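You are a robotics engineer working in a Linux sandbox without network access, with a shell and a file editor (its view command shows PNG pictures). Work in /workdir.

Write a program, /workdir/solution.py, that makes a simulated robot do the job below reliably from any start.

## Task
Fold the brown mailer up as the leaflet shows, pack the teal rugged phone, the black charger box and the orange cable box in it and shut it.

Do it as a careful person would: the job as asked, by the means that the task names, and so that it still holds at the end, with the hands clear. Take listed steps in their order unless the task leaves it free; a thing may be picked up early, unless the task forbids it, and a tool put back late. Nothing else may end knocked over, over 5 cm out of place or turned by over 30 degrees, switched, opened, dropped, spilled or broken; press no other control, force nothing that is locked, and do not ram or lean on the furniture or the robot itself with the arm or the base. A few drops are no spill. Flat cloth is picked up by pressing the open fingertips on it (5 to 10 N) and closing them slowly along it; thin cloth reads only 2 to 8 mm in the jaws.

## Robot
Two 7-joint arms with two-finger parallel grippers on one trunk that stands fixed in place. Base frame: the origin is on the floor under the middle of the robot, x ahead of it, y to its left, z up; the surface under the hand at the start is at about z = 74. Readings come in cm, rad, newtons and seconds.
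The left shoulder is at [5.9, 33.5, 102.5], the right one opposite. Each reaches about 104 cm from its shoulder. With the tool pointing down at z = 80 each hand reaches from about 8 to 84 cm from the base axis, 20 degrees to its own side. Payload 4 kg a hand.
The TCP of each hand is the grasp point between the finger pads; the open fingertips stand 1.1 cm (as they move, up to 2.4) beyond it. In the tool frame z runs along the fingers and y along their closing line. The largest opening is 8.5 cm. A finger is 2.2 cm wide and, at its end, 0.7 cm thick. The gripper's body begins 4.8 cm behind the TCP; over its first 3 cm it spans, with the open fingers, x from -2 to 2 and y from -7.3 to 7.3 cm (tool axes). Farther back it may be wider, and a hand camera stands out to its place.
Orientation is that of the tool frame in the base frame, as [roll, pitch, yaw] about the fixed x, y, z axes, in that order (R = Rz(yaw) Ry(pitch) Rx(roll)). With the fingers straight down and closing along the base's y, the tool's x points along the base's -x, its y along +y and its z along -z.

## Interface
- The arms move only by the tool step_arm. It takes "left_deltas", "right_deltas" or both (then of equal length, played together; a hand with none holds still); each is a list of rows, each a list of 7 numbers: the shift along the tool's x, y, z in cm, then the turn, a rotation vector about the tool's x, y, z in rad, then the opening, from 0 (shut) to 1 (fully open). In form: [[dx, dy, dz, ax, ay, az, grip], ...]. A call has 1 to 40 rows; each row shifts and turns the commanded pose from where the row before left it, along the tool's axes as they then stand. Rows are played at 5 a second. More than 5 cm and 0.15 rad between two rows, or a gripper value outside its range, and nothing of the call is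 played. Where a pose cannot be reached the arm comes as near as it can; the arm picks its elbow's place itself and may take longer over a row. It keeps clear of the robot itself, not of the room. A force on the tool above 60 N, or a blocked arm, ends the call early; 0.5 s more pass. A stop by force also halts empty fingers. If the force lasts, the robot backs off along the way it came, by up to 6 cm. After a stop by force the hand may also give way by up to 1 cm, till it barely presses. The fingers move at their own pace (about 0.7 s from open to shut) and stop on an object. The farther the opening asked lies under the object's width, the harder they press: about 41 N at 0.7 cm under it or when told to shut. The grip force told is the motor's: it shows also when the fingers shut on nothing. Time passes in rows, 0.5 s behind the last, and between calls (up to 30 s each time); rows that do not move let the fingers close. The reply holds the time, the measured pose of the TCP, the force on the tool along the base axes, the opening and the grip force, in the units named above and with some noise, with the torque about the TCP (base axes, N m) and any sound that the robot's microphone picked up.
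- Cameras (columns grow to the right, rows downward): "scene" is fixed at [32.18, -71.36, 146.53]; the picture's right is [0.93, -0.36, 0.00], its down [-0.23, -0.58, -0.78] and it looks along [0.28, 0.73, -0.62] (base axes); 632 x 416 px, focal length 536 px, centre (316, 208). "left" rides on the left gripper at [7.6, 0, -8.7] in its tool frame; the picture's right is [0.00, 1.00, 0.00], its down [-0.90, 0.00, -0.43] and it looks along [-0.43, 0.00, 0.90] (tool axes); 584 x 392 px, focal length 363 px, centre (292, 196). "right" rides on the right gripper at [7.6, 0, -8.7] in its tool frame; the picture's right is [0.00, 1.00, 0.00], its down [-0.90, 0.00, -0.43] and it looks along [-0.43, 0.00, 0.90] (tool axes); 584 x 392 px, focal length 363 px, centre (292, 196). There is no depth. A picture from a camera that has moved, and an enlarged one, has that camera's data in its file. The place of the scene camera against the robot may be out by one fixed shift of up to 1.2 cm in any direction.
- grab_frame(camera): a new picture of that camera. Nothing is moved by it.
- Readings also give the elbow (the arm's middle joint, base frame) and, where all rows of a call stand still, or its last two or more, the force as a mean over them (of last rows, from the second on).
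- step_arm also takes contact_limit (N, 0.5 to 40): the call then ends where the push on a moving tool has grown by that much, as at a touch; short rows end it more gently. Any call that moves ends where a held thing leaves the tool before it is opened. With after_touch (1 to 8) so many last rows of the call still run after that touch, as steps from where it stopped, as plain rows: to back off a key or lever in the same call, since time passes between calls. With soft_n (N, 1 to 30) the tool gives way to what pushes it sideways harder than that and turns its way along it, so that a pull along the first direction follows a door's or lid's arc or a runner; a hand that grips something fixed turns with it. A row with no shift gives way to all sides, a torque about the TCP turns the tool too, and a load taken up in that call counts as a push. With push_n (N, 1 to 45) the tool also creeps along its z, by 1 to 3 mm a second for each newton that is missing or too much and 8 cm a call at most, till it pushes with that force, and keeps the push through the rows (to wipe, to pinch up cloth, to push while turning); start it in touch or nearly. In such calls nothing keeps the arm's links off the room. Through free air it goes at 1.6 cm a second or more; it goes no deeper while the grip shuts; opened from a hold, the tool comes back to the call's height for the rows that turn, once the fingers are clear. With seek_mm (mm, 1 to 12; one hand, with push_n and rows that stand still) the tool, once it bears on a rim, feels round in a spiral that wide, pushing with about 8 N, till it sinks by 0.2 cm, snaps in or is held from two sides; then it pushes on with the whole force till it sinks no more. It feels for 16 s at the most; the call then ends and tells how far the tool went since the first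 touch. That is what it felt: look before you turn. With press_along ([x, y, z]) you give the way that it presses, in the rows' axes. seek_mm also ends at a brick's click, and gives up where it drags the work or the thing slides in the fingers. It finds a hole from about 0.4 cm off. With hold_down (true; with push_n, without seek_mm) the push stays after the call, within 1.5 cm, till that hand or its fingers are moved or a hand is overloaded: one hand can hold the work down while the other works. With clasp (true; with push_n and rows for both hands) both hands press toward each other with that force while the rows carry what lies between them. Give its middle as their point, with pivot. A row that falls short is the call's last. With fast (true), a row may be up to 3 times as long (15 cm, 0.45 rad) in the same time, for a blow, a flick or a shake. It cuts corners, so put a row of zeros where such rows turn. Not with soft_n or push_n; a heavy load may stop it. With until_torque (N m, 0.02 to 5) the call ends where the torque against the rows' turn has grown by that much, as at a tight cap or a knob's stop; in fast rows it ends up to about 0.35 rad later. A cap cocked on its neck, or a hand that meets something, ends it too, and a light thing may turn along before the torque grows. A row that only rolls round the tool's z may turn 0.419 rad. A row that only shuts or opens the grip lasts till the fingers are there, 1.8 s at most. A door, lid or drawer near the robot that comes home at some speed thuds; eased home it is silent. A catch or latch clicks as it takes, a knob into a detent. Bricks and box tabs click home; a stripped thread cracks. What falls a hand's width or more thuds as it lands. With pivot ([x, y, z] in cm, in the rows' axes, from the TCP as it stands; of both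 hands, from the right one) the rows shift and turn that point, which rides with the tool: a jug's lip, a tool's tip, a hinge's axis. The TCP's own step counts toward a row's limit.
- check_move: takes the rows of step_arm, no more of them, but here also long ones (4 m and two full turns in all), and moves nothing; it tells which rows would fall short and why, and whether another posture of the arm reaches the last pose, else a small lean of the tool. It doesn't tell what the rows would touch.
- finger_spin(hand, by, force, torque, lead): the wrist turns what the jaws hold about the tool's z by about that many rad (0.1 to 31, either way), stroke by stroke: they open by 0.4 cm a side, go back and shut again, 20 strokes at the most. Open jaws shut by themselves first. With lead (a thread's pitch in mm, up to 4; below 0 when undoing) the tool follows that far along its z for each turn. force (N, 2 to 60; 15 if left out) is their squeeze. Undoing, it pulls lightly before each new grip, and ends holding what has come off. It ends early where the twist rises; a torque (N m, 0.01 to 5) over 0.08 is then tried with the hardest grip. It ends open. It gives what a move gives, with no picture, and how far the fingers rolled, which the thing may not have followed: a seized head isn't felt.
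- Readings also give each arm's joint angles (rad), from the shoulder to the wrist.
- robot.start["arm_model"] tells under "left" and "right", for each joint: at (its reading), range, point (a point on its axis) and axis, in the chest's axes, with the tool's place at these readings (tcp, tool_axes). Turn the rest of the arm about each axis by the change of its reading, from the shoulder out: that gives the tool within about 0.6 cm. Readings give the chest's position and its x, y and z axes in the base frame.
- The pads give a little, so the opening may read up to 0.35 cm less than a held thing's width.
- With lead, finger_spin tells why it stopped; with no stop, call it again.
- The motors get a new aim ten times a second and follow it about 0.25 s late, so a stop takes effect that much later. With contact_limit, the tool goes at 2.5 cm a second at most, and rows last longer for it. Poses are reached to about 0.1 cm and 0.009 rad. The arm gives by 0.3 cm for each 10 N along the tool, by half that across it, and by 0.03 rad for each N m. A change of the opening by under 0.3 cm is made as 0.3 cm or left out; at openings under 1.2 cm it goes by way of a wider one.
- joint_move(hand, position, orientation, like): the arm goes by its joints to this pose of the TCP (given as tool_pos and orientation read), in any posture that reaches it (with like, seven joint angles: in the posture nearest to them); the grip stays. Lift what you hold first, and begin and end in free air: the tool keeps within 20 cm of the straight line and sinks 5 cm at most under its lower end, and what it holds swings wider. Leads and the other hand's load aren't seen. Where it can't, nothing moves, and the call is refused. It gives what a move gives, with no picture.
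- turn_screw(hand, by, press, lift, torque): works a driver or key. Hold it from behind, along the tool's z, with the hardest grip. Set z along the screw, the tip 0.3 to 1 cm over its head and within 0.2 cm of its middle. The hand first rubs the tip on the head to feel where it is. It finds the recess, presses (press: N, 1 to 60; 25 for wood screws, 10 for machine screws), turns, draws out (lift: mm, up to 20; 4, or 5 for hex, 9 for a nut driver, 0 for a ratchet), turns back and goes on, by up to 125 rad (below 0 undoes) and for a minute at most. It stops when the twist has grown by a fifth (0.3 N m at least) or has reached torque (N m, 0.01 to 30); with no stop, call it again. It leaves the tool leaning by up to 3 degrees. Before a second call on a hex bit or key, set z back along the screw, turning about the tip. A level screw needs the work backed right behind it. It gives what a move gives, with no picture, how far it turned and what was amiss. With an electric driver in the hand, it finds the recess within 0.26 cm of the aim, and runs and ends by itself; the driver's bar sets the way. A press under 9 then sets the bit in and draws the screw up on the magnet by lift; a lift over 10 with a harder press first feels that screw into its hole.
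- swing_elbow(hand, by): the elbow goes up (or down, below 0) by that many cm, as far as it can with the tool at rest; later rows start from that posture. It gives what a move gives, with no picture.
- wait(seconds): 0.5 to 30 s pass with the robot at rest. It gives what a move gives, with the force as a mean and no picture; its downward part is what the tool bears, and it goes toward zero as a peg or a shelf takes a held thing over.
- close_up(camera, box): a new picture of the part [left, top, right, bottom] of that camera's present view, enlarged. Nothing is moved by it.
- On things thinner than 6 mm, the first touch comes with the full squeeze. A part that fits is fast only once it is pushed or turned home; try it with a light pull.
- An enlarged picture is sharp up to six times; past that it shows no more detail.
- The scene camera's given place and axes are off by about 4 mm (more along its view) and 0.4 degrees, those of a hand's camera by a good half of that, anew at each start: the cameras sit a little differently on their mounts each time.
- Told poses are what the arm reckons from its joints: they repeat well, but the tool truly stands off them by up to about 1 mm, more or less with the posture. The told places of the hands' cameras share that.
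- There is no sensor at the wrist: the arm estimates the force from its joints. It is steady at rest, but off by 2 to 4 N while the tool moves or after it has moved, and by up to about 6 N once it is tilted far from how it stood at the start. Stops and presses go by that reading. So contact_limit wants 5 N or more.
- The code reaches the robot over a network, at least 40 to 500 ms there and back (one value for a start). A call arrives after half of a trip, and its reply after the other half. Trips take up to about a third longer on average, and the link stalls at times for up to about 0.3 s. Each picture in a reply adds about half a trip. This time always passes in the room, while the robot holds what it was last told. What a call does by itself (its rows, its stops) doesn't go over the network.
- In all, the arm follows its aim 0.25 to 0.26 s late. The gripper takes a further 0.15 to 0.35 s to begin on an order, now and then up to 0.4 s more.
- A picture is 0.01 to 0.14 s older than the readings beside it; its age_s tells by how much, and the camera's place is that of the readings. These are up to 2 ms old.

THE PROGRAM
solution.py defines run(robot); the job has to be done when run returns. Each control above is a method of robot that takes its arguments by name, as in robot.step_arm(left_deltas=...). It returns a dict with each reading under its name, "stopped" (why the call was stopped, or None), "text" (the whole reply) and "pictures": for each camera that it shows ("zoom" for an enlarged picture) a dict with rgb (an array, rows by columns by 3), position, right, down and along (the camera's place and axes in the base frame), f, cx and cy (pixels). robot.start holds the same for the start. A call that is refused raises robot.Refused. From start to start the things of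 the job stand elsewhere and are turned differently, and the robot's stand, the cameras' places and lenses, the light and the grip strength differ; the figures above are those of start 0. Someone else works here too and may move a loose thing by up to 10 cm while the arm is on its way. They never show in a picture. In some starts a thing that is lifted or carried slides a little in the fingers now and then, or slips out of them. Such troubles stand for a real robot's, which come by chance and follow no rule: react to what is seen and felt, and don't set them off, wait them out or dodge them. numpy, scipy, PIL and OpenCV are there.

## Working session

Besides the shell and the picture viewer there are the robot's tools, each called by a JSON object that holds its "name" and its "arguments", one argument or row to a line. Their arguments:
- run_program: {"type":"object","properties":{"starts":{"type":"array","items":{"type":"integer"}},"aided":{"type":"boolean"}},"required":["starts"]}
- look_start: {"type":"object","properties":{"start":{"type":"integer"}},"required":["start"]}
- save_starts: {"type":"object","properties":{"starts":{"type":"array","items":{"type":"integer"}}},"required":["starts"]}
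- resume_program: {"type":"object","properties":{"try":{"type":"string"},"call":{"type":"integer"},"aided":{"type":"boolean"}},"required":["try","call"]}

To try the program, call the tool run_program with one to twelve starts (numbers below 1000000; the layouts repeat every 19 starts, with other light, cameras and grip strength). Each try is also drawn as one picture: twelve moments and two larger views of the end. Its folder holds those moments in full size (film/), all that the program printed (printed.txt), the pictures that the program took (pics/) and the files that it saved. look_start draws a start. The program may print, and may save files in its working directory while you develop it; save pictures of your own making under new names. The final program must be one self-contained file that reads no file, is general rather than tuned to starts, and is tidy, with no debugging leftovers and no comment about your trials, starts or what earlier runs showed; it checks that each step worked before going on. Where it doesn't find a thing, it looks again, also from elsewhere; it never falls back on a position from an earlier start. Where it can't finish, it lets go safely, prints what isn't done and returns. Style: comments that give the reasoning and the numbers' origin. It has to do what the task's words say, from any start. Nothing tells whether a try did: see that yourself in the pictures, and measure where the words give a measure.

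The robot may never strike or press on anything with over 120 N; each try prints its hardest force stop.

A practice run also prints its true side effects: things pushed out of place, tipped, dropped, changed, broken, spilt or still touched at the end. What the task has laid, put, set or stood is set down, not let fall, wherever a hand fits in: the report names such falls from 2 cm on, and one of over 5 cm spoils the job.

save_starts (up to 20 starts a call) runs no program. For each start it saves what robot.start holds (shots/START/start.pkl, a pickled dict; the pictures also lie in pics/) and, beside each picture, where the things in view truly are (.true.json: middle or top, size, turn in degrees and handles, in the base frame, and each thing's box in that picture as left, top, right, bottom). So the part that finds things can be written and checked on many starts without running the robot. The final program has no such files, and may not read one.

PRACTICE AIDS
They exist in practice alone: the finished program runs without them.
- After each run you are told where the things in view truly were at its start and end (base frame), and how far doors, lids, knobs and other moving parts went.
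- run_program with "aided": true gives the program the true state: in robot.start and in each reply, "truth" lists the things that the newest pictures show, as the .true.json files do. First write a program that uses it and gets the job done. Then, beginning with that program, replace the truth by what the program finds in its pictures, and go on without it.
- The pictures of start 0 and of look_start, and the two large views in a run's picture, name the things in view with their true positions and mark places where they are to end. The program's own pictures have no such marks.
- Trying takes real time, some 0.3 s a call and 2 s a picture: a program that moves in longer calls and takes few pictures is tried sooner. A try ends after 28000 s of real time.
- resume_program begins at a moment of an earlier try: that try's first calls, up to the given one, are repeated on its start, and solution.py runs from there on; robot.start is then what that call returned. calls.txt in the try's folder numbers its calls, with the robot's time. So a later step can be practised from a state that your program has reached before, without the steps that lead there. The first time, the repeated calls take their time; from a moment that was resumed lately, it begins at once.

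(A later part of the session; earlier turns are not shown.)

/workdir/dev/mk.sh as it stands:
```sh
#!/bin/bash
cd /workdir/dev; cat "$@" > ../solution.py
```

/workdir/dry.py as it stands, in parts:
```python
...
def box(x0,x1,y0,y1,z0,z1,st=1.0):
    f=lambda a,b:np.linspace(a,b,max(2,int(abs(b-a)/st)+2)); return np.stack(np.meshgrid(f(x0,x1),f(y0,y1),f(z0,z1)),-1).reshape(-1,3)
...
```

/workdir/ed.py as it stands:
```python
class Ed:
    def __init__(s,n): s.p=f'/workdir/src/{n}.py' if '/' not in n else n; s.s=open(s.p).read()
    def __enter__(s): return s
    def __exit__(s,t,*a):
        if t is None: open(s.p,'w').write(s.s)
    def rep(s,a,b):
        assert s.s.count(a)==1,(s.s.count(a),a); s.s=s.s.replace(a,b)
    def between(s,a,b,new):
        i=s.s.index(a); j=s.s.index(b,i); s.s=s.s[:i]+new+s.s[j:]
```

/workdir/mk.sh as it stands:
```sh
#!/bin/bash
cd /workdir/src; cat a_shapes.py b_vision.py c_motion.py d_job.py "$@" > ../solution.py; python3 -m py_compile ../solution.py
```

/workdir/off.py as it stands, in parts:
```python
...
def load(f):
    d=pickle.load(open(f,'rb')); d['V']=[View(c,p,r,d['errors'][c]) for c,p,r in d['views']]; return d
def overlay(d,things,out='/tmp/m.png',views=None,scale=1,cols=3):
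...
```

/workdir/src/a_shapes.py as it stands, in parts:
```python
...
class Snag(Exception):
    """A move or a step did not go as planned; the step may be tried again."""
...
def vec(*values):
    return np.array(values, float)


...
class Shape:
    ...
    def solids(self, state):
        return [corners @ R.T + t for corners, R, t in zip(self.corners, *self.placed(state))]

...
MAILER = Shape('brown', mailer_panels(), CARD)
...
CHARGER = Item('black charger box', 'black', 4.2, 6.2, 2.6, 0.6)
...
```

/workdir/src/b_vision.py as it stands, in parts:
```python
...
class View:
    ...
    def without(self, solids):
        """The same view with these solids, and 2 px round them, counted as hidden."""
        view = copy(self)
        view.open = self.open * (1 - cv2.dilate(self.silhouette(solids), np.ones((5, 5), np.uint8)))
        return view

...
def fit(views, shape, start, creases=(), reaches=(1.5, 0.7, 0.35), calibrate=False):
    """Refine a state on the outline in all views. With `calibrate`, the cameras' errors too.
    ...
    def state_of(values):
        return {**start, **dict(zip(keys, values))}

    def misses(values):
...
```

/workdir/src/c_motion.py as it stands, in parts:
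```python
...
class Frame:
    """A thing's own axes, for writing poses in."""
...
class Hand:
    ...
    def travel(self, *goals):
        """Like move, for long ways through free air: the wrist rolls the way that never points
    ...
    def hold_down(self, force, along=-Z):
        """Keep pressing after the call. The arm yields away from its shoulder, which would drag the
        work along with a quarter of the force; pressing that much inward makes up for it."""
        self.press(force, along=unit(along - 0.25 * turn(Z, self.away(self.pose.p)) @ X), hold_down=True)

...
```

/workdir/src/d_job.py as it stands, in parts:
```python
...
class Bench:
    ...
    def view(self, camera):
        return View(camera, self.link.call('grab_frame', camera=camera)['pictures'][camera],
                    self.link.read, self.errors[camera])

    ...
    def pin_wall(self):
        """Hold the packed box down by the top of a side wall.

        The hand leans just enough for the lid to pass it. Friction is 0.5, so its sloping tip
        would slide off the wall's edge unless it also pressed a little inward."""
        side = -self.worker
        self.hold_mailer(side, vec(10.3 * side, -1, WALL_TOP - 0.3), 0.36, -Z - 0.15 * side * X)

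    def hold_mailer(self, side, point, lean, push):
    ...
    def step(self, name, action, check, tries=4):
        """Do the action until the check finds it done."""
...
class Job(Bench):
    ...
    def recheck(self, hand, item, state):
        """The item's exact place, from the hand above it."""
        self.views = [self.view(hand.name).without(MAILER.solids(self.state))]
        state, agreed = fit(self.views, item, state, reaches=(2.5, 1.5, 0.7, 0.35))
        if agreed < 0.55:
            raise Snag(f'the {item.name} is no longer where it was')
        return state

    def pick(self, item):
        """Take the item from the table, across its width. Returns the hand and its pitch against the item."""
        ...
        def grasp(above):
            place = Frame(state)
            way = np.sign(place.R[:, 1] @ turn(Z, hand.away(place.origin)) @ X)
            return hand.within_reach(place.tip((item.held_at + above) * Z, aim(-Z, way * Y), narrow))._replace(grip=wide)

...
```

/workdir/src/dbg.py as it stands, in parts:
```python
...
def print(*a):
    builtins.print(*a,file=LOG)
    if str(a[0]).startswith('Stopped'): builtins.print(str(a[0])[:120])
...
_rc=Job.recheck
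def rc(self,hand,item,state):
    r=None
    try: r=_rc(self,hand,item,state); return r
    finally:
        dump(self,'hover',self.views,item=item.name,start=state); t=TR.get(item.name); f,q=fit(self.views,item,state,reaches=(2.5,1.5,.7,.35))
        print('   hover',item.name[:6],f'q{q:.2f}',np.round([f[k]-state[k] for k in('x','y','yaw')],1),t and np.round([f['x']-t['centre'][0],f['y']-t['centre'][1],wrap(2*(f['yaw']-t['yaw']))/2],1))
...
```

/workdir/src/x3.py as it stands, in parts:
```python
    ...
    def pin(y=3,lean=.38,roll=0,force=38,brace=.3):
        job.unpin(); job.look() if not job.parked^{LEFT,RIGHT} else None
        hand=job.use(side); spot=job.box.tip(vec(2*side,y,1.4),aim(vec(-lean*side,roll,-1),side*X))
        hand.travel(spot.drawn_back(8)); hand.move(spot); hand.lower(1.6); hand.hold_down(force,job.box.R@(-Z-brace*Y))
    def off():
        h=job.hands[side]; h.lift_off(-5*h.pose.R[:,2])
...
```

```bash
cd /workdir && grep -h "hover black" runs/047_start*/log.txt | head -40; echo; grep -h "hover" runs/047_start*/log.txt | grep -v black | awk '{print $2,$3}' | sort | uniq -c | head -40; cat > /tmp/h.py <<'E'
exec(open('/workdir/off.py').read())
for run in ('044_start9','047_start23'):
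    for f in sorted(glob.glob(f'/workdir/runs/{run}/look*.pkl')):
        d=pickle.load(open(f,'rb'))
        if d['tag'] in('hover','item') and 'black' in d['item']: print(f,d['tag'],d.get('start'),{k:d['truth'].get('black charger box',{}).get(k) for k in('centre','yaw')})
E
python3 /tmp/h.py
```

```text
   hover black  q0.85 [ 0.   0.1 -0.1] None
   hover black  q0.85 [0.  0.  0.2] None
   hover black  q0.75 [-0.1 -0.1 -0.2] None
   hover black  q0.75 [ 0.1  0.  -0.8] None
   hover black  q0.62 [ 0.6 -0.2 -9.6] None
   hover black  q0.60 [-0.3  0.1 -1.4] None
   hover black  q0.65 [-0.2 -0.   0.5] None
   hover black  q0.75 [ 0.  -0.1  0.3] None
   hover black  q0.85 [-0.1 -0.1  0.8] None
   hover black  q0.78 [ 0.  -0.1 -1.1] None
   hover black  q0.72 [-0.  -0.2  0.2] None
   hover black  q0.72 [ 0.  -0.  -0.7] None
   hover black  q0.65 [ 0.  -0.1 -0.1] None
   hover black  q0.75 [ 0.   0.  -0.3] None
   hover black  q0.65 [ 0.1 -0.1 -0.4] None
   hover black  q0.70 [-0.  -0.  -0.4] None
   hover black  q0.85 [-0.2  0.2 -1.3] None
   hover black  q0.85 [ 0.   0.  -0.1] None
   hover black  q0.70 [-0.  -0.1  1.3] None
   hover black  q0.78 [ 0.   0.  -0.8] None
   hover black  q0.85 [ 0.1 -0.  -1. ] None
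   hover black  q0.85 [-0.  0. -0.] None
   hover black  q0.85 [ 0.1 -0.  -0.8] None
   hover black  q0.85 [ 0.  -0.  -0.1] None
   hover black  q0.68 [-0.2 -0.1  2.7] None
   hover black  q0.85 [ 0.  -0.  -0.2] None
   hover black  q0.85 [ 0.  -0.2  0.6] None
   hover black  q0.75 [-0.   0.   0.4] None
   hover black  q0.85 [ 0.2 -0.2  0.1] None
   hover black  q0.85 [-0.   0.   0.1] None

      1 orange q0.88
     25 orange q0.90
     28 teal r
/workdir/runs/044_start9/look01.pkl item None {'centre': [47.7, -40.0, 75.3], 'yaw': -133.0}
/workdir/runs/044_start9/look19.pkl hover {'x': np.float64(47.76123921414144), 'y': np.float64(-40.01879198360563), 'yaw': np.float64(48.30963941120745)} {'centre': [47.6, -41.5, 75.3], 'yaw': -114.0}
/workdir/runs/044_start9/look20.pkl hover {'x': np.float64(47.063874597808386), 'y': np.float64(-41.18657019265071), 'yaw': np.float64(66.4008345207514)} {'centre': [47.6, -41.5, 75.3], 'yaw': -114.0}
/workdir/runs/047_start23/look01.pkl item None {'centre': None, 'yaw': None}
/workdir/runs/047_start23/look23.pkl hover {'x': np.float64(50.18730540139099), 'y': np.float64(-24.88331432163706), 'yaw': np.float64(80.79842146582668)} {'centre': None, 'yaw': None}
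/workdir/runs/047_start23/look24.pkl hover {'x': np.float64(50.77774793737161), 'y': np.float64(-25.04635798264275), 'yaw': np.float64(71.2289600932728)} {'centre': None, 'yaw': None}
```

```bash
cd /workdir && cat > /tmp/h.py <<'E'
exec(open('/workdir/off.py').read())
ims=[]
for f in ('044_start9/look19','044_start9/look20','047_start23/look23','047_start23/look24'):
    d=load(f'/workdir/runs/{f}.pkl'); V=[d['V'][0].without(MAILER.solids(d['state']))]
    st,q=fit(V,CHARGER,d['start'],reaches=(2.5,1.5,.7,.35)); print(f,st,q)
    ims.append(overlay(d,[(CHARGER,st)],out=None))
cv2.imwrite('/tmp/m.png',np.vstack([np.hstack(ims[:2]),np.hstack(ims[2:])])[...,::-1])
E
python3 /tmp/h.py; grep -h hover runs/044_start9/log.txt
```

```text
044_start9/look19 {'x': np.float64(47.063874597808386), 'y': np.float64(-41.18657019265071), 'yaw': np.float64(66.4008345207514)} 0.55
044_start9/look20 {'x': np.float64(47.599724471234666), 'y': np.float64(-41.37038495843964), 'yaw': np.float64(66.6309685626653)} 0.8
047_start23/look23 {'x': np.float64(50.77774793737161), 'y': np.float64(-25.04635798264275), 'yaw': np.float64(71.2289600932728)} 0.625
047_start23/look24 {'x': np.float64(50.44432029491879), 'y': np.float64(-24.915516743197845), 'yaw': np.float64(69.79084691154955)} 0.6
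   hover teal r q0.93 [0.  0.1 0.4] [ 0.  -0.1  0.1]
   hover teal r q0.93 [-0.  0. -0.] [ 0.  -0.1  0.1]
   hover black  q0.55 [-0.7 -1.2 18.1] [-0.5  0.3  0.4]
   hover black  q0.80 [ 0.5 -0.2  0.2] [-0.   0.1  0.6]
   hover orange q0.90 [-0.2 -0.   0. ] [-0.1 -0.   0.2]
   hover orange q0.90 [-0.   0.1  0.1] [-0.2  0.   0.3]
```

View /tmp/m.png

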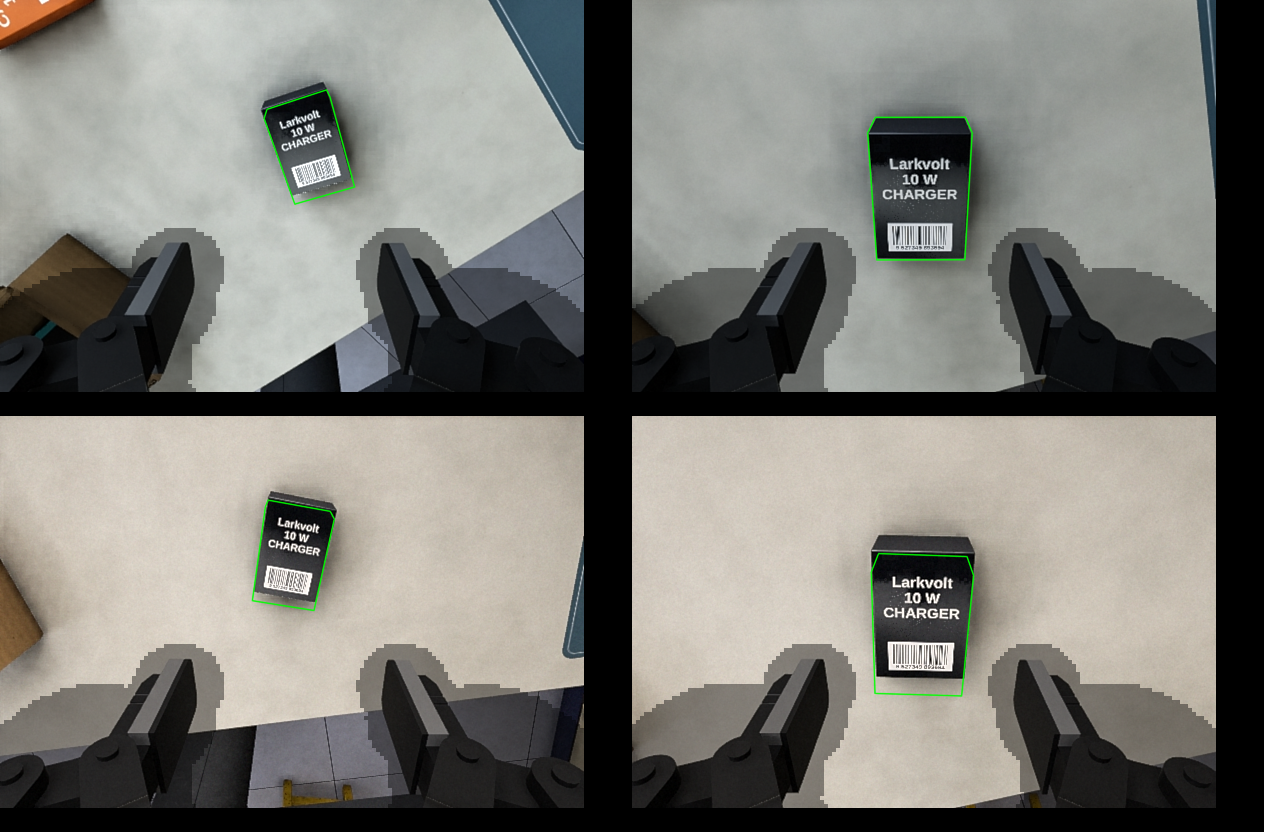

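```bash
cd /workdir && grep -n -A14 "hover teal" runs/047_start33/log.txt | head -60 | cut -c1-170
```

```text
176:   hover teal r q0.95 [ 0.3  0.1 -0.2] None
177-   . 194 t401 mv<pick L[-33.5  14.    6.4] F[ 1.  1. -0.] w8.50 
178:   hover teal r q0.60 [-2.8  2.3  0.2] None
179-   . 196 t403 mv<pick L[-35.6  11.1   5.4] F[-0.  0.  0.] w8.50 
180-   . 197 t404 mv<pick L[-35.7  11.1   4.9] F[ 1. -0.  0.] w8.50 stopped in r
181-packing the teal rugged phone: a finger came down on the teal rugged phone
182-   . 198 t405 mv<grip L[-35.6  11.1   4.9] F[-0.  0. -1.] w8.50 
183-   . 199 t407 mv<clear_hands L[-35.6  11.1  11.9] F[-0. -0. -1.] w8.50 
184-   . 200 t408 mv<clear_hands L[-43.7  11.1  21.9] F[0. 0. 0.] w8.50 
185-   . 201 t412 jump<park L[-29.5  -1.2  25. ] F[ 1.  1. -1.] w8.50 
186-#204 t412 look (48.4 -2.0 -92) q0.92
187-#207 t412 look (48.4 -2.0 -92) q0.92
188-   . 209 t416 mv<scan L[-36.6   7.1  29.7] F[-0. -0. -1.] w0.00 
189-   . 211 t418 mv<scan R[32.   9.5 29.6] F[ 1. -0.  1.] w0.00 
190-   teal r [57.  33.4 86.4] None
191-   . 213 t422 jump<park L[-28.8  -1.   23.8] F[ 1.  3. -1.] w0.00 
192-   . 214 t423 mv<grip L[-29.5  -1.   25. ] F[0. 2. 0.] w8.50 
--
196:   hover teal r q1.00 [0.2 0.1 0.4] None
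197-   . 219 t433 mv<pick L[-35.8   7.5   6.5] F[ 0. -1. -1.] w8.50 
198:   hover teal r q0.98 [ 0.   0.  -0.1] None
199-   . 221 t435 mv<pick L[-35.7   7.6   5.4] F[-2.  1.  0.] w8.50 
200-   . 222 t437 mv<pick L[-35.8   7.6   1.5] F[ 1. -0.  1.] w8.50 
201-   . 223 t439 mv<grip L[-35.8   7.6   0.7] F[0. 0. 1.] w5.81 
202-   . 224 t440 mv<pick L[-35.9   5.6   9.2] F[-1.  1. -1.] w5.81 
203-   . 225 t444 mv<pack L[-23.1  -5.    9.3] F[-0.  2. -2.] w5.81 
204-#227 t444 look (48.5 -1.9 -92) q0.96
205-   . 228 t447 mv<pack L[ 0.1 -4.   9.1] F[-0. -0. -2.] w5.81 
206-   . 229 t448 mv<pack L[-0.  -0.2  3.3] F[ 0. -0. -2.] w5.81 
207-   . 230 t451 mv<lower L[-0.  -0.2  1.9] F[ 1. -0.  2.] w5.81 stopped in r
208-#232 t451 look (49.0 -1.9 -93) q0.95
209-   . 233 t453 mv<pack L[ 0.  -0.8  2.2] F[1. 0. 0.] w6.44 
210-   . 234 t454 mv<pack L[ 0.1 -0.8  7.1] F[1. 0. 0.] w6.44 
211-   . 235 t456 mv<pack L[-22.   -6.3  15.2] F[ 0. -1.  0.] w6.44 
212-   . 236 t458 jump<park L[-29.1  -1.6  24.4] F[-1. -1. -2.] w6.44 
```

```bash
cd /workdir && python3 - <<'E'
from ed import Ed
with Ed('d_job') as e:
    e.rep("""        # With 30 N the table and the finger together bear 25 N sideways; lifting an edge takes up to 20.
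        # Card that jerks under the finger can double the force, so more would reach the robot's 60 N stop.
        hand.hold_down(30, self.box.R @ push)""",
"""        # With 38 N the table and the finger together bear 30 N sideways; lifting an edge takes up to 25.
        # The card must not slide, since a jerk under the finger would trip the robot's 60 N stop.
        hand.hold_down(38, self.box.R @ push)""")
    e.rep("braced against that lift beforehand, with 6 N or so.","braced against that lift beforehand, with 8 N or so.")
    e.rep("def step(self, name, action, check, tries=4):","def step(self, name, action, check, tries=5):")
    e.between("    def recheck(self, hand, item, state):","    def pick(self, item):",'''    def recheck(self, hand, item, state, leeway):
        """The item's exact place, from the hand above it."""
        self.views = [self.view(hand.name).without(MAILER.solids(self.state))]
        found, agreed = fit(self.views, item, state, reaches=(2.5, 1.5, 0.7, 0.35))
        if agreed < 0.55 or np.linalg.norm(Frame(found).origin - Frame(state).origin) > leeway:
            raise Snag(f'the {item.name} is no longer where it was')
        return found

''')
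    e.rep("""        # It is checked from 13 cm above and again from 5 cm, as someone may move it meanwhile.
        for above in (13, 5):
            hand.travel(grasp(above))
            state = self.recheck(hand, item, state)""",
"""        # It is checked from 13 cm above and again from 5 cm, as someone may move it meanwhile.
        # Beyond these leeways the outline may have caught only a part of it.
        for above, leeway in ((13, 2.5), (5, 1.2)):
            hand.travel(grasp(above))
            state = self.recheck(hand, item, state, leeway)""")
with Ed('b_vision') as e:
    e.rep("""    return state_of(values), (abs(misses(values)) < 0.25).sum() / max(40, sum(pair[3] for pair in pairs))""",
"""    # The smallest item's outline has 34 points; a shape that shows fewer is not fully confirmed.
    return state_of(values), (abs(misses(values)) < 0.25).sum() / max(34, sum(pair[3] for pair in pairs))""")
with Ed('dbg') as e:
    e.rep("def rc(self,hand,item,state):","def rc(self,hand,item,state,lw):"); e.rep("r=_rc(self,hand,item,state);","r=_rc(self,hand,item,state,lw);")
E
cat dry.py | head -80; grep -n "hold_down\|hold_mailer" runs/047_start19/log.txt | head -20 | cut -c1-150
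```

```text
"""kinematic dry run of src/: joint margins, hand-hand and hand-mailer clearance.  dry.py x y yaw edge"""
import sys,pickle,numpy as np
from scipy.spatial import cKDTree
from scipy.spatial.transform import Rotation as Rot
A=lambda *v: np.array(v,float)
exec(open('dev/kin.py').read())
for f in('a_shapes','b_vision','c_motion','d_job'): exec(compile(open(f'/workdir/src/{f}.py').read(),f,'exec'))
reach=tip_reach
def box(x0,x1,y0,y1,z0,z1,st=1.0):
    f=lambda a,b:np.linspace(a,b,max(2,int(abs(b-a)/st)+2)); return np.stack(np.meshgrid(f(x0,x1),f(y0,y1),f(z0,z1)),-1).reshape(-1,3)
_c={}
def cloud(g):
    g=round(g,1)
    if g in _c: return _c[g]
    t=reach(g); w=g*4.25; P=[]
    for s in(-1,1):
        P+=[box(-1.1,1.1,s*w,s*(w+.75),t-3.75,t),box(-1.95,1.95,s*w,s*(w+3.1),t-5.6,t-4.6),box(-1.95,1.95,0,s*(6+1.3*g),-7.5,-5.0)]
    a=np.linspace(0,6.28,20)
    for z in np.arange(-31,-6.5,1.5): r=3.75 if z>-11 else 4.6; P.append(np.c_[r*np.cos(a),r*np.sin(a),z+0*a])
    P+=[box(6.2,9,-1.4,1.4,-10.2,-7.2),box(4,8.5,-4.5,4.5,-20,-14,1.5),box(-6.5,-4,-2.5,2.5,-16,-11,1.5)]
    _c[g]=np.vstack(P); return _c[g]
def stack():
    f=sys._getframe(2); o=[]
    while f: o.append(f'{f.f_code.co_name}:{f.f_lineno}' if f.f_code.co_filename=='d_job' else f.f_code.co_name); f=f.f_back
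    return o
def _force(self):
    f=sys._getframe(1)
    return 10*f.f_locals['self'].box.R@f.f_locals['crease'].flat if f.f_code.co_name=='lift_edge' else A(0,0,40)
Hand.force=property(_force)
def where(): return [n for n in stack() if ':' in n and 'lambda' not in n and 'step' not in n][:2]
class Fake:
    class Refused(Exception): pass
    def __init__(s):
        s.start=pickle.load(open('shots/16/start.pkl','rb')); s.n=0; s.t=0; s.job=None; s.w={}
        s.arm={h:Arm(s.start,h) for h in('left','right')}; s.q={h:s.arm[h].q0.copy() for h in s.arm}
        s.P={h:[np.array(s.start[h+'_tool_pos']),Rot.from_euler('xyz',s.start[h+'_orientation']).as_matrix(),1.] for h in('left','right')}
    def pts(s,h): p,R,g=s.P[h]; return p+cloud(g)@R.T
    def card(s):
        S=MAILER.solids(s.job.state); w=np.random.RandomState(0).dirichlet([.3]*4,150)
        return cKDTree(np.vstack([MAILER.edges(s.job.state)]+[w@x[[0,1,2,len(x)//2-1]] for x in S]))
    def reply(s,stopped=None,heard=''):
        r=dict(s.start); r.update(text='',stopped=stopped,t=s.t,heard=heard)
        for h,(p,R,g) in s.P.items(): r[h+'_tool_pos']=list(p); r[h+'_orientation']=list(Rot.from_matrix(R).as_euler('xyz')); r[h+'_gripper_width']=max(.36,g*8.5+(1 if any(n.startswith(('pick','pack')) for n in stack()) and g*8.5<5 else 0)); r[h+'_ft_force']=[-9,18*np.sign(p[1]-s.job.state['y']),0] if 'fold_front_wall' not in ''.join(stack()) else [-9,0,0]; r[h+'_joint angles']=list(np.round(s.q[h],2))
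        return r
    def step_arm(s,left_deltas=None,right_deltas=None,**k):
        s.n+=1; D={h:d for h,d in(('left',left_deltas),('right',right_deltas)) if d}; dm=99; low=99; st=None; err=0; mar={h:(9,0) for h in D}; am=99; jump=0; el=999; cm=99
        free='travel' in stack(); card=s.card() if free else None
        for i in range(len(next(iter(D.values())))):
            s.t+=.2
            for h,d in D.items():
                p,R,g=s.P[h]; row=np.array(d[i]); assert np.linalg.norm(row[:3])<5 and np.linalg.norm(row[3:6])<.15,(row,where())
                s.P[h]=[p+R@row[:3],R@Rot.from_rotvec(row[3:6]).as_matrix(),row[6]]; p,R,g=s.P[h]
                q,e=s.arm[h].ik(s.q[h],(p,R)); jump=max(jump,abs(q-s.q[h]).max()); s.q[h]=q; err=max(err,e); m=np.minimum(q-s.arm[h].lo,s.arm[h].hi-q); mar[h]=min(mar[h],(m.min(),m.argmin()+1))
                low=min(low,s.pts(h)[np.abs(cloud(g)[:,2]-reach(g))>4,2].min()-74)
                if free: cm=min(cm,card.query(s.pts(h),distance_upper_bound=4)[0].min())
                if 'contact_limit' in k and (s.pts(h)[:,2].min()<74.05 or 'lower' in stack() and i>=(11 if any('shut_lid' in n for n in stack()) else 8 if any('pack' in n for n in stack()) else 3)): st='touch'
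            dm=min(dm,cKDTree(s.pts('left')).query(s.pts('right'),distance_upper_bound=8)[0].min())
            am=min(am,s.gap()); el=min(el,*[s.arm[h].fk(s.q[h])[2][3:6,2].min() for h in D])
            if st: break
        s.t+=.8; bad=[]
        if dm<2.5: bad.append(f'hands {dm:.1f}')
        if cm<1: bad.append(f'card {cm:.1f}')
        if low<1.2: bad.append(f'low {low:.1f}')
        if err>3e-3: bad.append(f'SHORT {err:.3f}')
        if am<12: bad.append(f'arms {am:.1f}')
        if el<87: bad.append(f'elbow {el:.0f}')
        if jump>.6: bad.append(f'jump {jump:.1f}')
        for h,(a,c) in mar.items():
            if a<.1: bad.append(f'{h} j{c} {a:.2f} q{s.q[h].round(1)} wrist {(s.P[h][0]-30.9*s.P[h][1][:,2]).round(0)} box {s.job.box.origin.round(0)}')
        if bad: print(f'  call {s.n} {where()}: {bad}')
        return s.reply(st,'click' if k.get('push_n')==25 else '')
    def gap(s):
        P=[]
        for h in s.arm:
            p,R,pts,_=s.arm[h].fk(s.q[h]); k=[pts[1],pts[3],pts[5],p-R[:,2]*14]; P.append(np.vstack([np.linspace(a,c,12) for a,c in zip(k,k[1:])]))
        return cKDTree(P[0]).query(P[1])[0].min()
    def joint_move(s,hand,position,orientation,like):
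        s.n+=1; h=hand; R=Rot.from_euler('xyz',orientation).as_matrix(); q=A(*like); p,R0,_,_=s.arm[h].fk(q); g=s.P[h][2]
        q=min((s.arm[h].ik(A(*like[:6],j7),(A(*position),R),pull=A(*like)) for j7 in(-2.5,-1.2,0,1.2,2.5)),key=lambda r:(r[1]>3e-3,np.linalg.norm(r[0]-like))); q,e=q
        q0=s.q[h]; p0=s.P[h][0]; dev=0; sink=0; am=99; cm=99; card=s.card(); dm=99
27:   . 30 t73 mv<hold_mailer L[-5.5  2.9 10.6] F[-1.  1. -2.] w0.00 
28:   . 31 t75 mv<hold_mailer L[-2.   3.   1.3] F[-3. -0. -1.] w0.00 
30:   . 33 t78 press<hold_down L[-2.   3.   0.6] F[-3.  0. 23.] w0.00 
65:   . 72 t178 mv<hold_mailer L[-6.5 -1.1 10.6] F[-1. -1. -1.] w0.00 
66:   . 73 t179 mv<hold_mailer L[-2.9 -0.9  1.3] F[-2.  0. -1.] w0.00 
68:   . 75 t182 press<hold_down L[-2.9 -1.   0.6] F[-2. -4. 29.] w0.00 
87:   . 98 t225 mv<hold_mailer R[ 6.5 -1.1 10.7] F[ 1.  0. -0.] w0.00 
88:   . 99 t227 mv<hold_mailer R[ 3.  -1.   1.4] F[ 0.  2. -0.] w0.00 
90:   . 101 t230 press<hold_down R[ 3.1 -1.   0.6] F[ 4. -3. 28.] w0.00 
142:   . 157 t350 mv<hold_mailer L[-7.  -1.1 10.7] F[-2. -0. -1.] w0.00 
143:   . 158 t351 mv<hold_mailer L[-3.4 -1.1  1.4] F[-2.  0. -0.] w0.00 
145:   . 160 t354 press<hold_down L[-3.5 -1.1  0.6] F[-1. -4. 28.] w0.00 
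288:   . 324 t669 mv<hold_mailer L[-13.7  -1.1  16.4] F[-1. -1. -2.] w0.00 
289:   . 325 t670 mv<hold_mailer L[-10.3  -1.    7. ] F[-2. -1. -3.] w0.00 
291:   . 327 t673 press<hold_down L[-10.2  -1.    6.3] F[-5. -3. 28.] w0.00 
```

```bash
cd /workdir && python3 - <<'E'
from ed import Ed
with Ed('d_job') as e:
    e.between("    def pin(self, side, x, y, push=-Z):","    def pin_wall(self):",'''    def pin(self, side, x, y, force=30, push=-Z):
        """Hold the mailer down with the shut fingertips on its floor. With 30 N the table and the
        finger together bear 25 N sideways."""
        self.hold_mailer(side, vec(x, y, 0.6), 0.38, force, push)

''')
    e.rep("0.36, -Z - 0.15 * side * X)","0.36, 30, -Z - 0.15 * side * X)")
    e.rep("def hold_mailer(self, side, point, lean, push):","def hold_mailer(self, side, point, lean, force, push):")
    e.rep("""        # With 38 N the table and the finger together bear 30 N sideways; lifting an edge takes up to 25.
        # The card must not slide, since a jerk under the finger would trip the robot's 60 N stop.
        hand.hold_down(38, self.box.R @ push)""","""        hand.hold_down(force, self.box.R @ push)""")
    e.rep("""        # The arm is soft sideways, so it is braced against that lift beforehand, with 8 N or so.
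        self.pin(-side, -2 * side, 3, -Z - 0.3 * Y)""","""        # That lift pushes with up to 25 N, and card that jerks under the finger trips the robot's 60 N
        # stop. So the hold is firmer here, and the arm, which is soft sideways, is braced beforehand.
        self.pin(-side, -2 * side, 3, 38, -Z - 0.3 * Y)""")
E
./mk.sh dbg.py; python3 dry.py 3 2>&1 | tail; python3 - <<'E'
used=set(list(range(21))+[23,24,25,26,27,29,30,31,33,35])
print(sorted({s%19 for s in [19,20,23,24,25,26,27,29,30,31,33,35]}))
E
```

```text
  call 54 ['fold_back_wall:424', 'attempt:228']: ['left j4 0.04 q[-0.9  1.7 -1.3  2.5  2.4  0.7  0.7] wrist [30. 36. 97.] box [36. -1. 74.]']
  call 55 ['fold_back_wall:424', 'attempt:228']: ['left j4 0.04 q[-0.9  1.7 -1.3  2.5  2.4  0.7  0.7] wrist [30. 36. 97.] box [36. -1. 74.]']
  call 56 ['fold_back_wall:426', 'attempt:228']: ['left j4 0.07 q[-1.   1.6 -1.2  2.2  1.1  0.4  0.7] wrist [39. 40. 94.] box [36. -1. 74.]']
  call 121 ['stand_side_flap:494', 'fold_side_wall:517']: ['hands 1.7']
  call 153 ['stand_side_flap:494', 'fold_side_wall:517']: ['hands 2.1']
  call 190 ['pick:574', 'pack:602']: ['right j4 0.07 q[-0.6  0.4 -0.8  2.5  0.7  0.6 -0.1] wrist [ 30. -32. 113.] box [45. -1. 74.]']
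  call 192 ['pick:577', 'pack:602']: ['right j4 0.07 q[-0.3  0.6 -0.5  2.5  1.   0.5 -0.4] wrist [ 32. -31. 107.] box [45. -1. 74.]']
  call 193 ['pick:580', 'pack:602']: ['right j4 0.07 q[-0.3  0.6 -0.5  2.5  1.   0.5 -0.4] wrist [ 32. -31. 107.] box [45. -1. 74.]']
  call 194 ['pick:587', 'pack:602']: ['right j4 0.10 q[-0.6  0.3 -0.9  2.4  0.5  0.7  0.1] wrist [ 30. -31. 116.] box [45. -1. 74.]']
  call 250 ['bend_flap:690', 'attempt:228']: ['left j4 0.06 q[ 0.6  0.6 -0.2  2.5 -0.2 -1.1 -1.7] wrist [ 26.  16. 106.] box [45. -1. 74.]']
[0, 1, 4, 5, 6, 7, 8, 10, 11, 12, 14, 16]
```

{"name": "run_program", "arguments": {
  "starts": [21,22,28,32,34,36,37,42,48,41,47,51]
}}

```text
start 21: the program ran to its end; ended at 780 s after 361 calls; force stops 0; side effects: none; picture: runs/049_start21/film.png
truly, at the start (base frame, cm): brown mailer middle [35.5, -2.2, 74.1], turned -93.0 degrees; teal rugged phone middle [73.1, 34.9, 74.8], turned 6.0 degrees; brown mailer inside top [35.9, -2.2, 74.3], turned -93.0 degrees; black charger box middle [39.3, -37.4, 75.3], turned -51.0 degrees; orange cable box middle [56.8, -26.6, 74.9], turned 56.0 degrees; brown mailer left lid wing middle [54.0, 8.1, 74.1], turned to 0.0 degrees (shut 90.0, open 0.0); brown mailer left back ear middle [45.0, 9.5, 74.1], turned to 0.0 degrees (shut 90.0, open 0.0); brown mailer right inner wall middle [34.6, -22.1, 74.1], turned to 0.0 degrees (shut 90.0, open 0.0); brown mailer right back ear middle [43.9, -14.7, 74.1], turned to -0.0 degrees (shut 90.0, open 0.0); brown mailer right lid wing middle [53.0, -14.0, 74.1], turned to 0.0 degrees (shut 90.0, open 0.0); brown mailer right wall top middle [34.8, -18.6, 74.1], turned to 0.0 degrees (shut 90.0, open 0.0); brown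 mailer left inner wall middle [36.4, 17.7, 74.1], turned to 0.0 degrees (shut 90.0, open 0.0); brown mailer left wall top middle [36.2, 14.3, 74.1], turned to 0.0 degrees (shut 90.0, open 0.0); brown mailer left outer wall middle [36.1, 10.8, 74.1], turned to -0.0 degrees (shut 90.0, open 0.0); brown mailer right outer wall middle [34.9, -15.2, 74.1], turned to -0.0 degrees (shut 90.0, open 0.0); brown mailer lid middle [53.4, -3.0, 74.1], turned to -0.0 degrees (shut 90.0, open 0.0)
truly, at the end (base frame, cm): black cased phone middle [62.6, 47.5, 79.7], turned -90.0 degrees; brown mailer right wall top middle [49.0, -5.4, 80.5], turned to 89.6 degrees (shut 90.0, open 0.0); brown mailer left wall top middle [49.1, 13.7, 80.4], turned to 92.3 degrees (shut 90.0, open 0.0); blue narrow plug middle [43.2, 45.3, 74.4], turned -90.0 degrees; brown mailer right outer wall middle [49.0, -5.7, 77.3], turned to 89.6 degrees (shut 90.0, open 0.0); brown mailer left outer wall middle [49.1, 14.0, 77.3], turned to 89.6 degrees (shut 90.0, open 0.0); blue wide plug middle [43.2, 49.7, 74.4], turned -90.0 degrees; brown mailer right lid wing middle [49.1, -4.6, 77.9], turned to 89.7 degrees (shut 90.0, open 0.0); brown mailer right inner wall middle [49.0, -5.0, 77.4], turned to 89.7 degrees (shut 90.0, open 0.0); brown mailer left lid wing middle [49.2, 12.9, 77.9], turned to 89.1 degrees (shut 90.0, open 0.0); brown mailer left inner wall middle [49.1, 13.3, 77.3], turned to 87.1 degrees (shut 90.0, open 0.0); blue usb cable middle [35.1, 47.5, 74.2]; white cased phone middle [62.6, 56.5, 79.7], turned -90.0 degrees; yellow narrow plug middle [43.2, 55.1, 74.4], turned -90.0 degrees; brown mailer lid middle [49.1, 4.1, 80.2], turned to 91.5 degrees (shut 90.0, open 0.0);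 yellow wide plug middle [43.2, 59.5, 74.4], turned -90.0 degrees
truly, parts that move: brown mailer left lid wing turns from 90 (shut) to 0 (open) degrees: 0 at the start, -1.1 to 154.4 on the way, 89.1 at the end; brown mailer left back ear turns from 90 (shut) to 0 (open) degrees: 0 at the start, -27.8 to 158.1 on the way, 89.5 at the end; brown mailer right inner wall turns from 90 (shut) to 0 (open) degrees: 0 at the start, 0 to 109.3 on the way, 89.7 at the end; brown mailer right back ear turns from 90 (shut) to 0 (open) degrees: -0 at the start, -30.9 to 157.4 on the way, 89.5 at the end; brown mailer right lid wing turns from 90 (shut) to 0 (open) degrees: 0 at the start, 0 to 155.7 on the way, 89.7 at the end; brown mailer right wall top turns from 90 (shut) to 0 (open) degrees: 0 at the start, -0.2 to 98.7 on the way, 89.6 at the end; brown mailer left inner wall turns from 90 (shut) to 0 (open) degrees: 0 at the start, 0 to 108.4 on the way, 87.1 at the end; brown mailer left wall top turns from 90 (shut) to 0 (open) degrees: 0 at the start, -0.4 to 98.5 on the way, 92.3 at the end

start 22: the program ran to its end; ended at 734 s after 345 calls; force stops 0; side effects: none; picture: runs/049_start22/film.png
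truly, at the start (base frame, cm): brown mailer middle [32.3, -7.0, 74.1], turned -76.0 degrees; teal rugged phone middle [49.4, 30.5, 74.8], turned -115.0 degrees; brown mailer inside top [32.7, -6.9, 74.3], turned -76.0 degrees; black charger box middle [27.3, -34.7, 75.3], turned -48.0 degrees; orange cable box middle [48.3, -31.3, 74.9], turned 109.0 degrees; brown mailer right inner wall middle [37.1, -26.3, 74.1], turned to 0.0 degrees (shut 90.0, open 0.0); brown mailer right back ear middle [43.8, -16.6, 74.1], turned to -0.0 degrees (shut 90.0, open 0.0); brown mailer right wall top middle [36.2, -23.0, 74.1], turned to 0.0 degrees (shut 90.0, open 0.0); brown mailer right lid wing middle [52.4, -13.3, 74.1], turned to 0.0 degrees (shut 90.0, open 0.0); brown mailer right outer wall middle [35.4, -19.6, 74.1], turned to -0.0 degrees (shut 90.0, open 0.0); brown mailer left lid wing middle [47.1, 8.1, 74.1], turned to 0.0 degrees (shut 90.0, open 0.0); brown mailer tuck flap middle [58.0, -0.6, 74.1], turned to 0.0 degrees (shut 90.0, open 0.0); mailer leaflet middle [77.5, 2.5, 87.3], turned -91.0 degrees; brown mailer lid middle [49.7, -2.6, 74.1], turned to -0.0 degrees (shut 90.0, open 0.0); brown mailer left back ear middle [38.0, 6.9, 74.1], turned to 0.0 degrees (shut 90.0, open 0.0); brown mailer right front ear middle [26.5, -20.9, 74.1], turned to -0.0 degrees (shut 90.0, open 0.0)
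truly, at the end (base frame, cm): brown mailer right wall top middle [47.4, -10.5, 80.4], turned to 92.0 degrees (shut 90.0, open 0.0); brown mailer left wall top middle [46.7, 8.5, 80.5], turned to 81.2 degrees (shut 90.0, open 0.0); black cased phone middle [57.6, 47.5, 79.7], turned -90.0 degrees; brown mailer right outer wall middle [47.4, -10.9, 77.3], turned to 89.6 degrees (shut 90.0, open 0.0); brown mailer left outer wall middle [46.7, 8.8, 77.3], turned to 89.6 degrees (shut 90.0, open 0.0); brown mailer right lid wing middle [47.4, -9.7, 77.9], turned to 89.0 degrees (shut 90.0, open 0.0); brown mailer left lid wing middle [46.8, 7.7, 77.9], turned to 89.1 degrees (shut 90.0, open 0.0); brown mailer left inner wall middle [46.7, 8.1, 77.5], turned to 98.1 degrees (shut 90.0, open 0.0); brown mailer right inner wall middle [47.4, -10.1, 77.3], turned to 87.3 degrees (shut 90.0, open 0.0); blue narrow plug middle [38.2, 45.3, 74.4], turned -90.0 degrees; blue wide plug middle [38.2, 49.7, 74.4], turned -90.0 degrees; white cased phone middle [57.6, 56.5, 79.7], turned -90.0 degrees; brown mailer lid middle [47.1, -1.0, 80.2], turned to 91.5 degrees (shut 90.0, open 0.0); blue usb cable middle [30.1, 47.5, 74.2]; yellow narrow plug middle [38.2, 55.1, 74.4], turned -90.0 degrees; powerbank middle [42.0, -62.0, 75.5], turned -90.0 degrees
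truly, parts that move: brown mailer right inner wall turns from 90 (shut) to 0 (open) degrees: 0 at the start, 0 to 110.2 on the way, 87.3 at the end; brown mailer right back ear turns from 90 (shut) to 0 (open) degrees: -0 at the start, -30.4 to 156.8 on the way, 89.5 at the end; brown mailer right wall top turns from 90 (shut) to 0 (open) degrees: 0 at the start, -0.2 to 98.5 on the way, 92 at the end; brown mailer right lid wing turns from 90 (shut) to 0 (open) degrees: 0 at the start, 0 to 151.4 on the way, 89 at the end; brown mailer right outer wall turns from 90 (shut) to 0 (open) degrees: -0 at the start, -0.1 to 90.4 on the way, 89.6 at the end; brown mailer left lid wing turns from 90 (shut) to 0 (open) degrees: 0 at the start, -0.4 to 151.9 on the way, 89.1 at the end; brown mailer tuck flap turns from 90 (shut) to 0 (open) degrees: 0 at the start, -2.4 to 108.5 on the way, 88.1 at the end; brown mailer lid turns from 90 (shut) to 0 (open) degrees: -0 at the start, -4 to 91.5 on the way, 91.5 at the end

start 28: the program ran to its end; ended at 630 s after 324 calls; force stops 0; side effects: none; picture: runs/049_start28/film.png
truly, at the start (base frame, cm): brown mailer middle [47.4, -10.9, 74.1], turned -92.0 degrees; teal rugged phone middle [56.3, 19.6, 74.8], turned 109.0 degrees; brown mailer inside top [47.8, -10.9, 74.3], turned -92.0 degrees; black charger box middle [47.7, -40.0, 75.3], turned -133.0 degrees; orange cable box middle [65.4, -34.6, 74.9], turned -19.0 degrees; brown mailer left front ear middle [38.8, 1.5, 74.1], turned to -0.0 degrees (shut 90.0, open 0.0); brown mailer left outer wall middle [47.7, 2.1, 74.1], turned to -0.0 degrees (shut 90.0, open 0.0); brown mailer left wall top middle [47.8, 5.6, 74.1], turned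 to -0.0 degrees (shut 90.0, open 0.0); brown mailer left inner wall middle [47.9, 9.0, 74.1], turned to 0.0 degrees (shut 90.0, open 0.0); brown mailer front wall middle [38.4, -10.7, 74.1], turned to 0.0 degrees (shut 90.0, open 0.0); brown mailer right inner wall middle [46.9, -30.8, 74.1], turned to 0.0 degrees (shut 90.0, open 0.0); brown mailer right wall top middle [47.0, -27.4, 74.1], turned to 0.0 degrees (shut 90.0, open 0.0); brown mailer left back ear middle [56.6, 1.0, 74.1], turned to 0.0 degrees (shut 90.0, open 0.0); brown mailer right outer wall middle [47.1, -23.9, 74.1], turned to -0.0 degrees (shut 90.0, open 0.0); brown mailer right back ear middle [56.0, -23.2, 74.1], turned to -0.0 degrees (shut 90.0, open 0.0); brown mailer back wall middle [56.5, -11.1, 74.1], turned to -0.0 degrees (shut 90.0, open 0.0)
truly, at the end (base frame, cm): brown mailer right wall top middle [48.1, -19.5, 80.4], turned to 92.7 degrees (shut 90.0, open 0.0); brown mailer left wall top middle [48.5, -0.4, 80.4], turned to 91.4 degrees (shut 90.0, open 0.0); blue narrow plug middle [48.2, 35.3, 74.4], turned -90.0 degrees; brown mailer right outer wall middle [48.1, -19.8, 77.3], turned to 89.6 degrees (shut 90.0, open 0.0); brown mailer left outer wall middle [48.5, -0.1, 77.3], turned to 89.6 degrees (shut 90.0, open 0.0); brown mailer right lid wing middle [48.3, -18.7, 77.9], turned to 89.1 degrees (shut 90.0, open 0.0); brown mailer right inner wall middle [48.2, -19.1, 77.3], turned to 86.6 degrees (shut 90.0, open 0.0); brown mailer left lid wing middle [48.6, -1.2, 77.9], turned to 89.0 degrees (shut 90.0, open 0.0); brown mailer left inner wall middle [48.5, -0.8, 77.3], turned to 88.0 degrees (shut 90.0, open 0.0); blue wide plug middle [48.2, 39.7, 74.4],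 turned -90.0 degrees; blue usb cable middle [40.1, 37.5, 74.2]; black cased phone middle [67.6, 37.5, 79.7], turned -90.0 degrees; yellow narrow plug middle [48.2, 45.1, 74.4], turned -90.0 degrees; brown mailer lid middle [48.4, -9.9, 80.2], turned to 91.5 degrees (shut 90.0, open 0.0); brown mailer back wall middle [54.2, -10.1, 77.3], turned to 90.8 degrees (shut 90.0, open 0.0); brown mailer front wall middle [42.4, -9.8, 77.3], turned to 89.3 degrees (shut 90.0, open 0.0)
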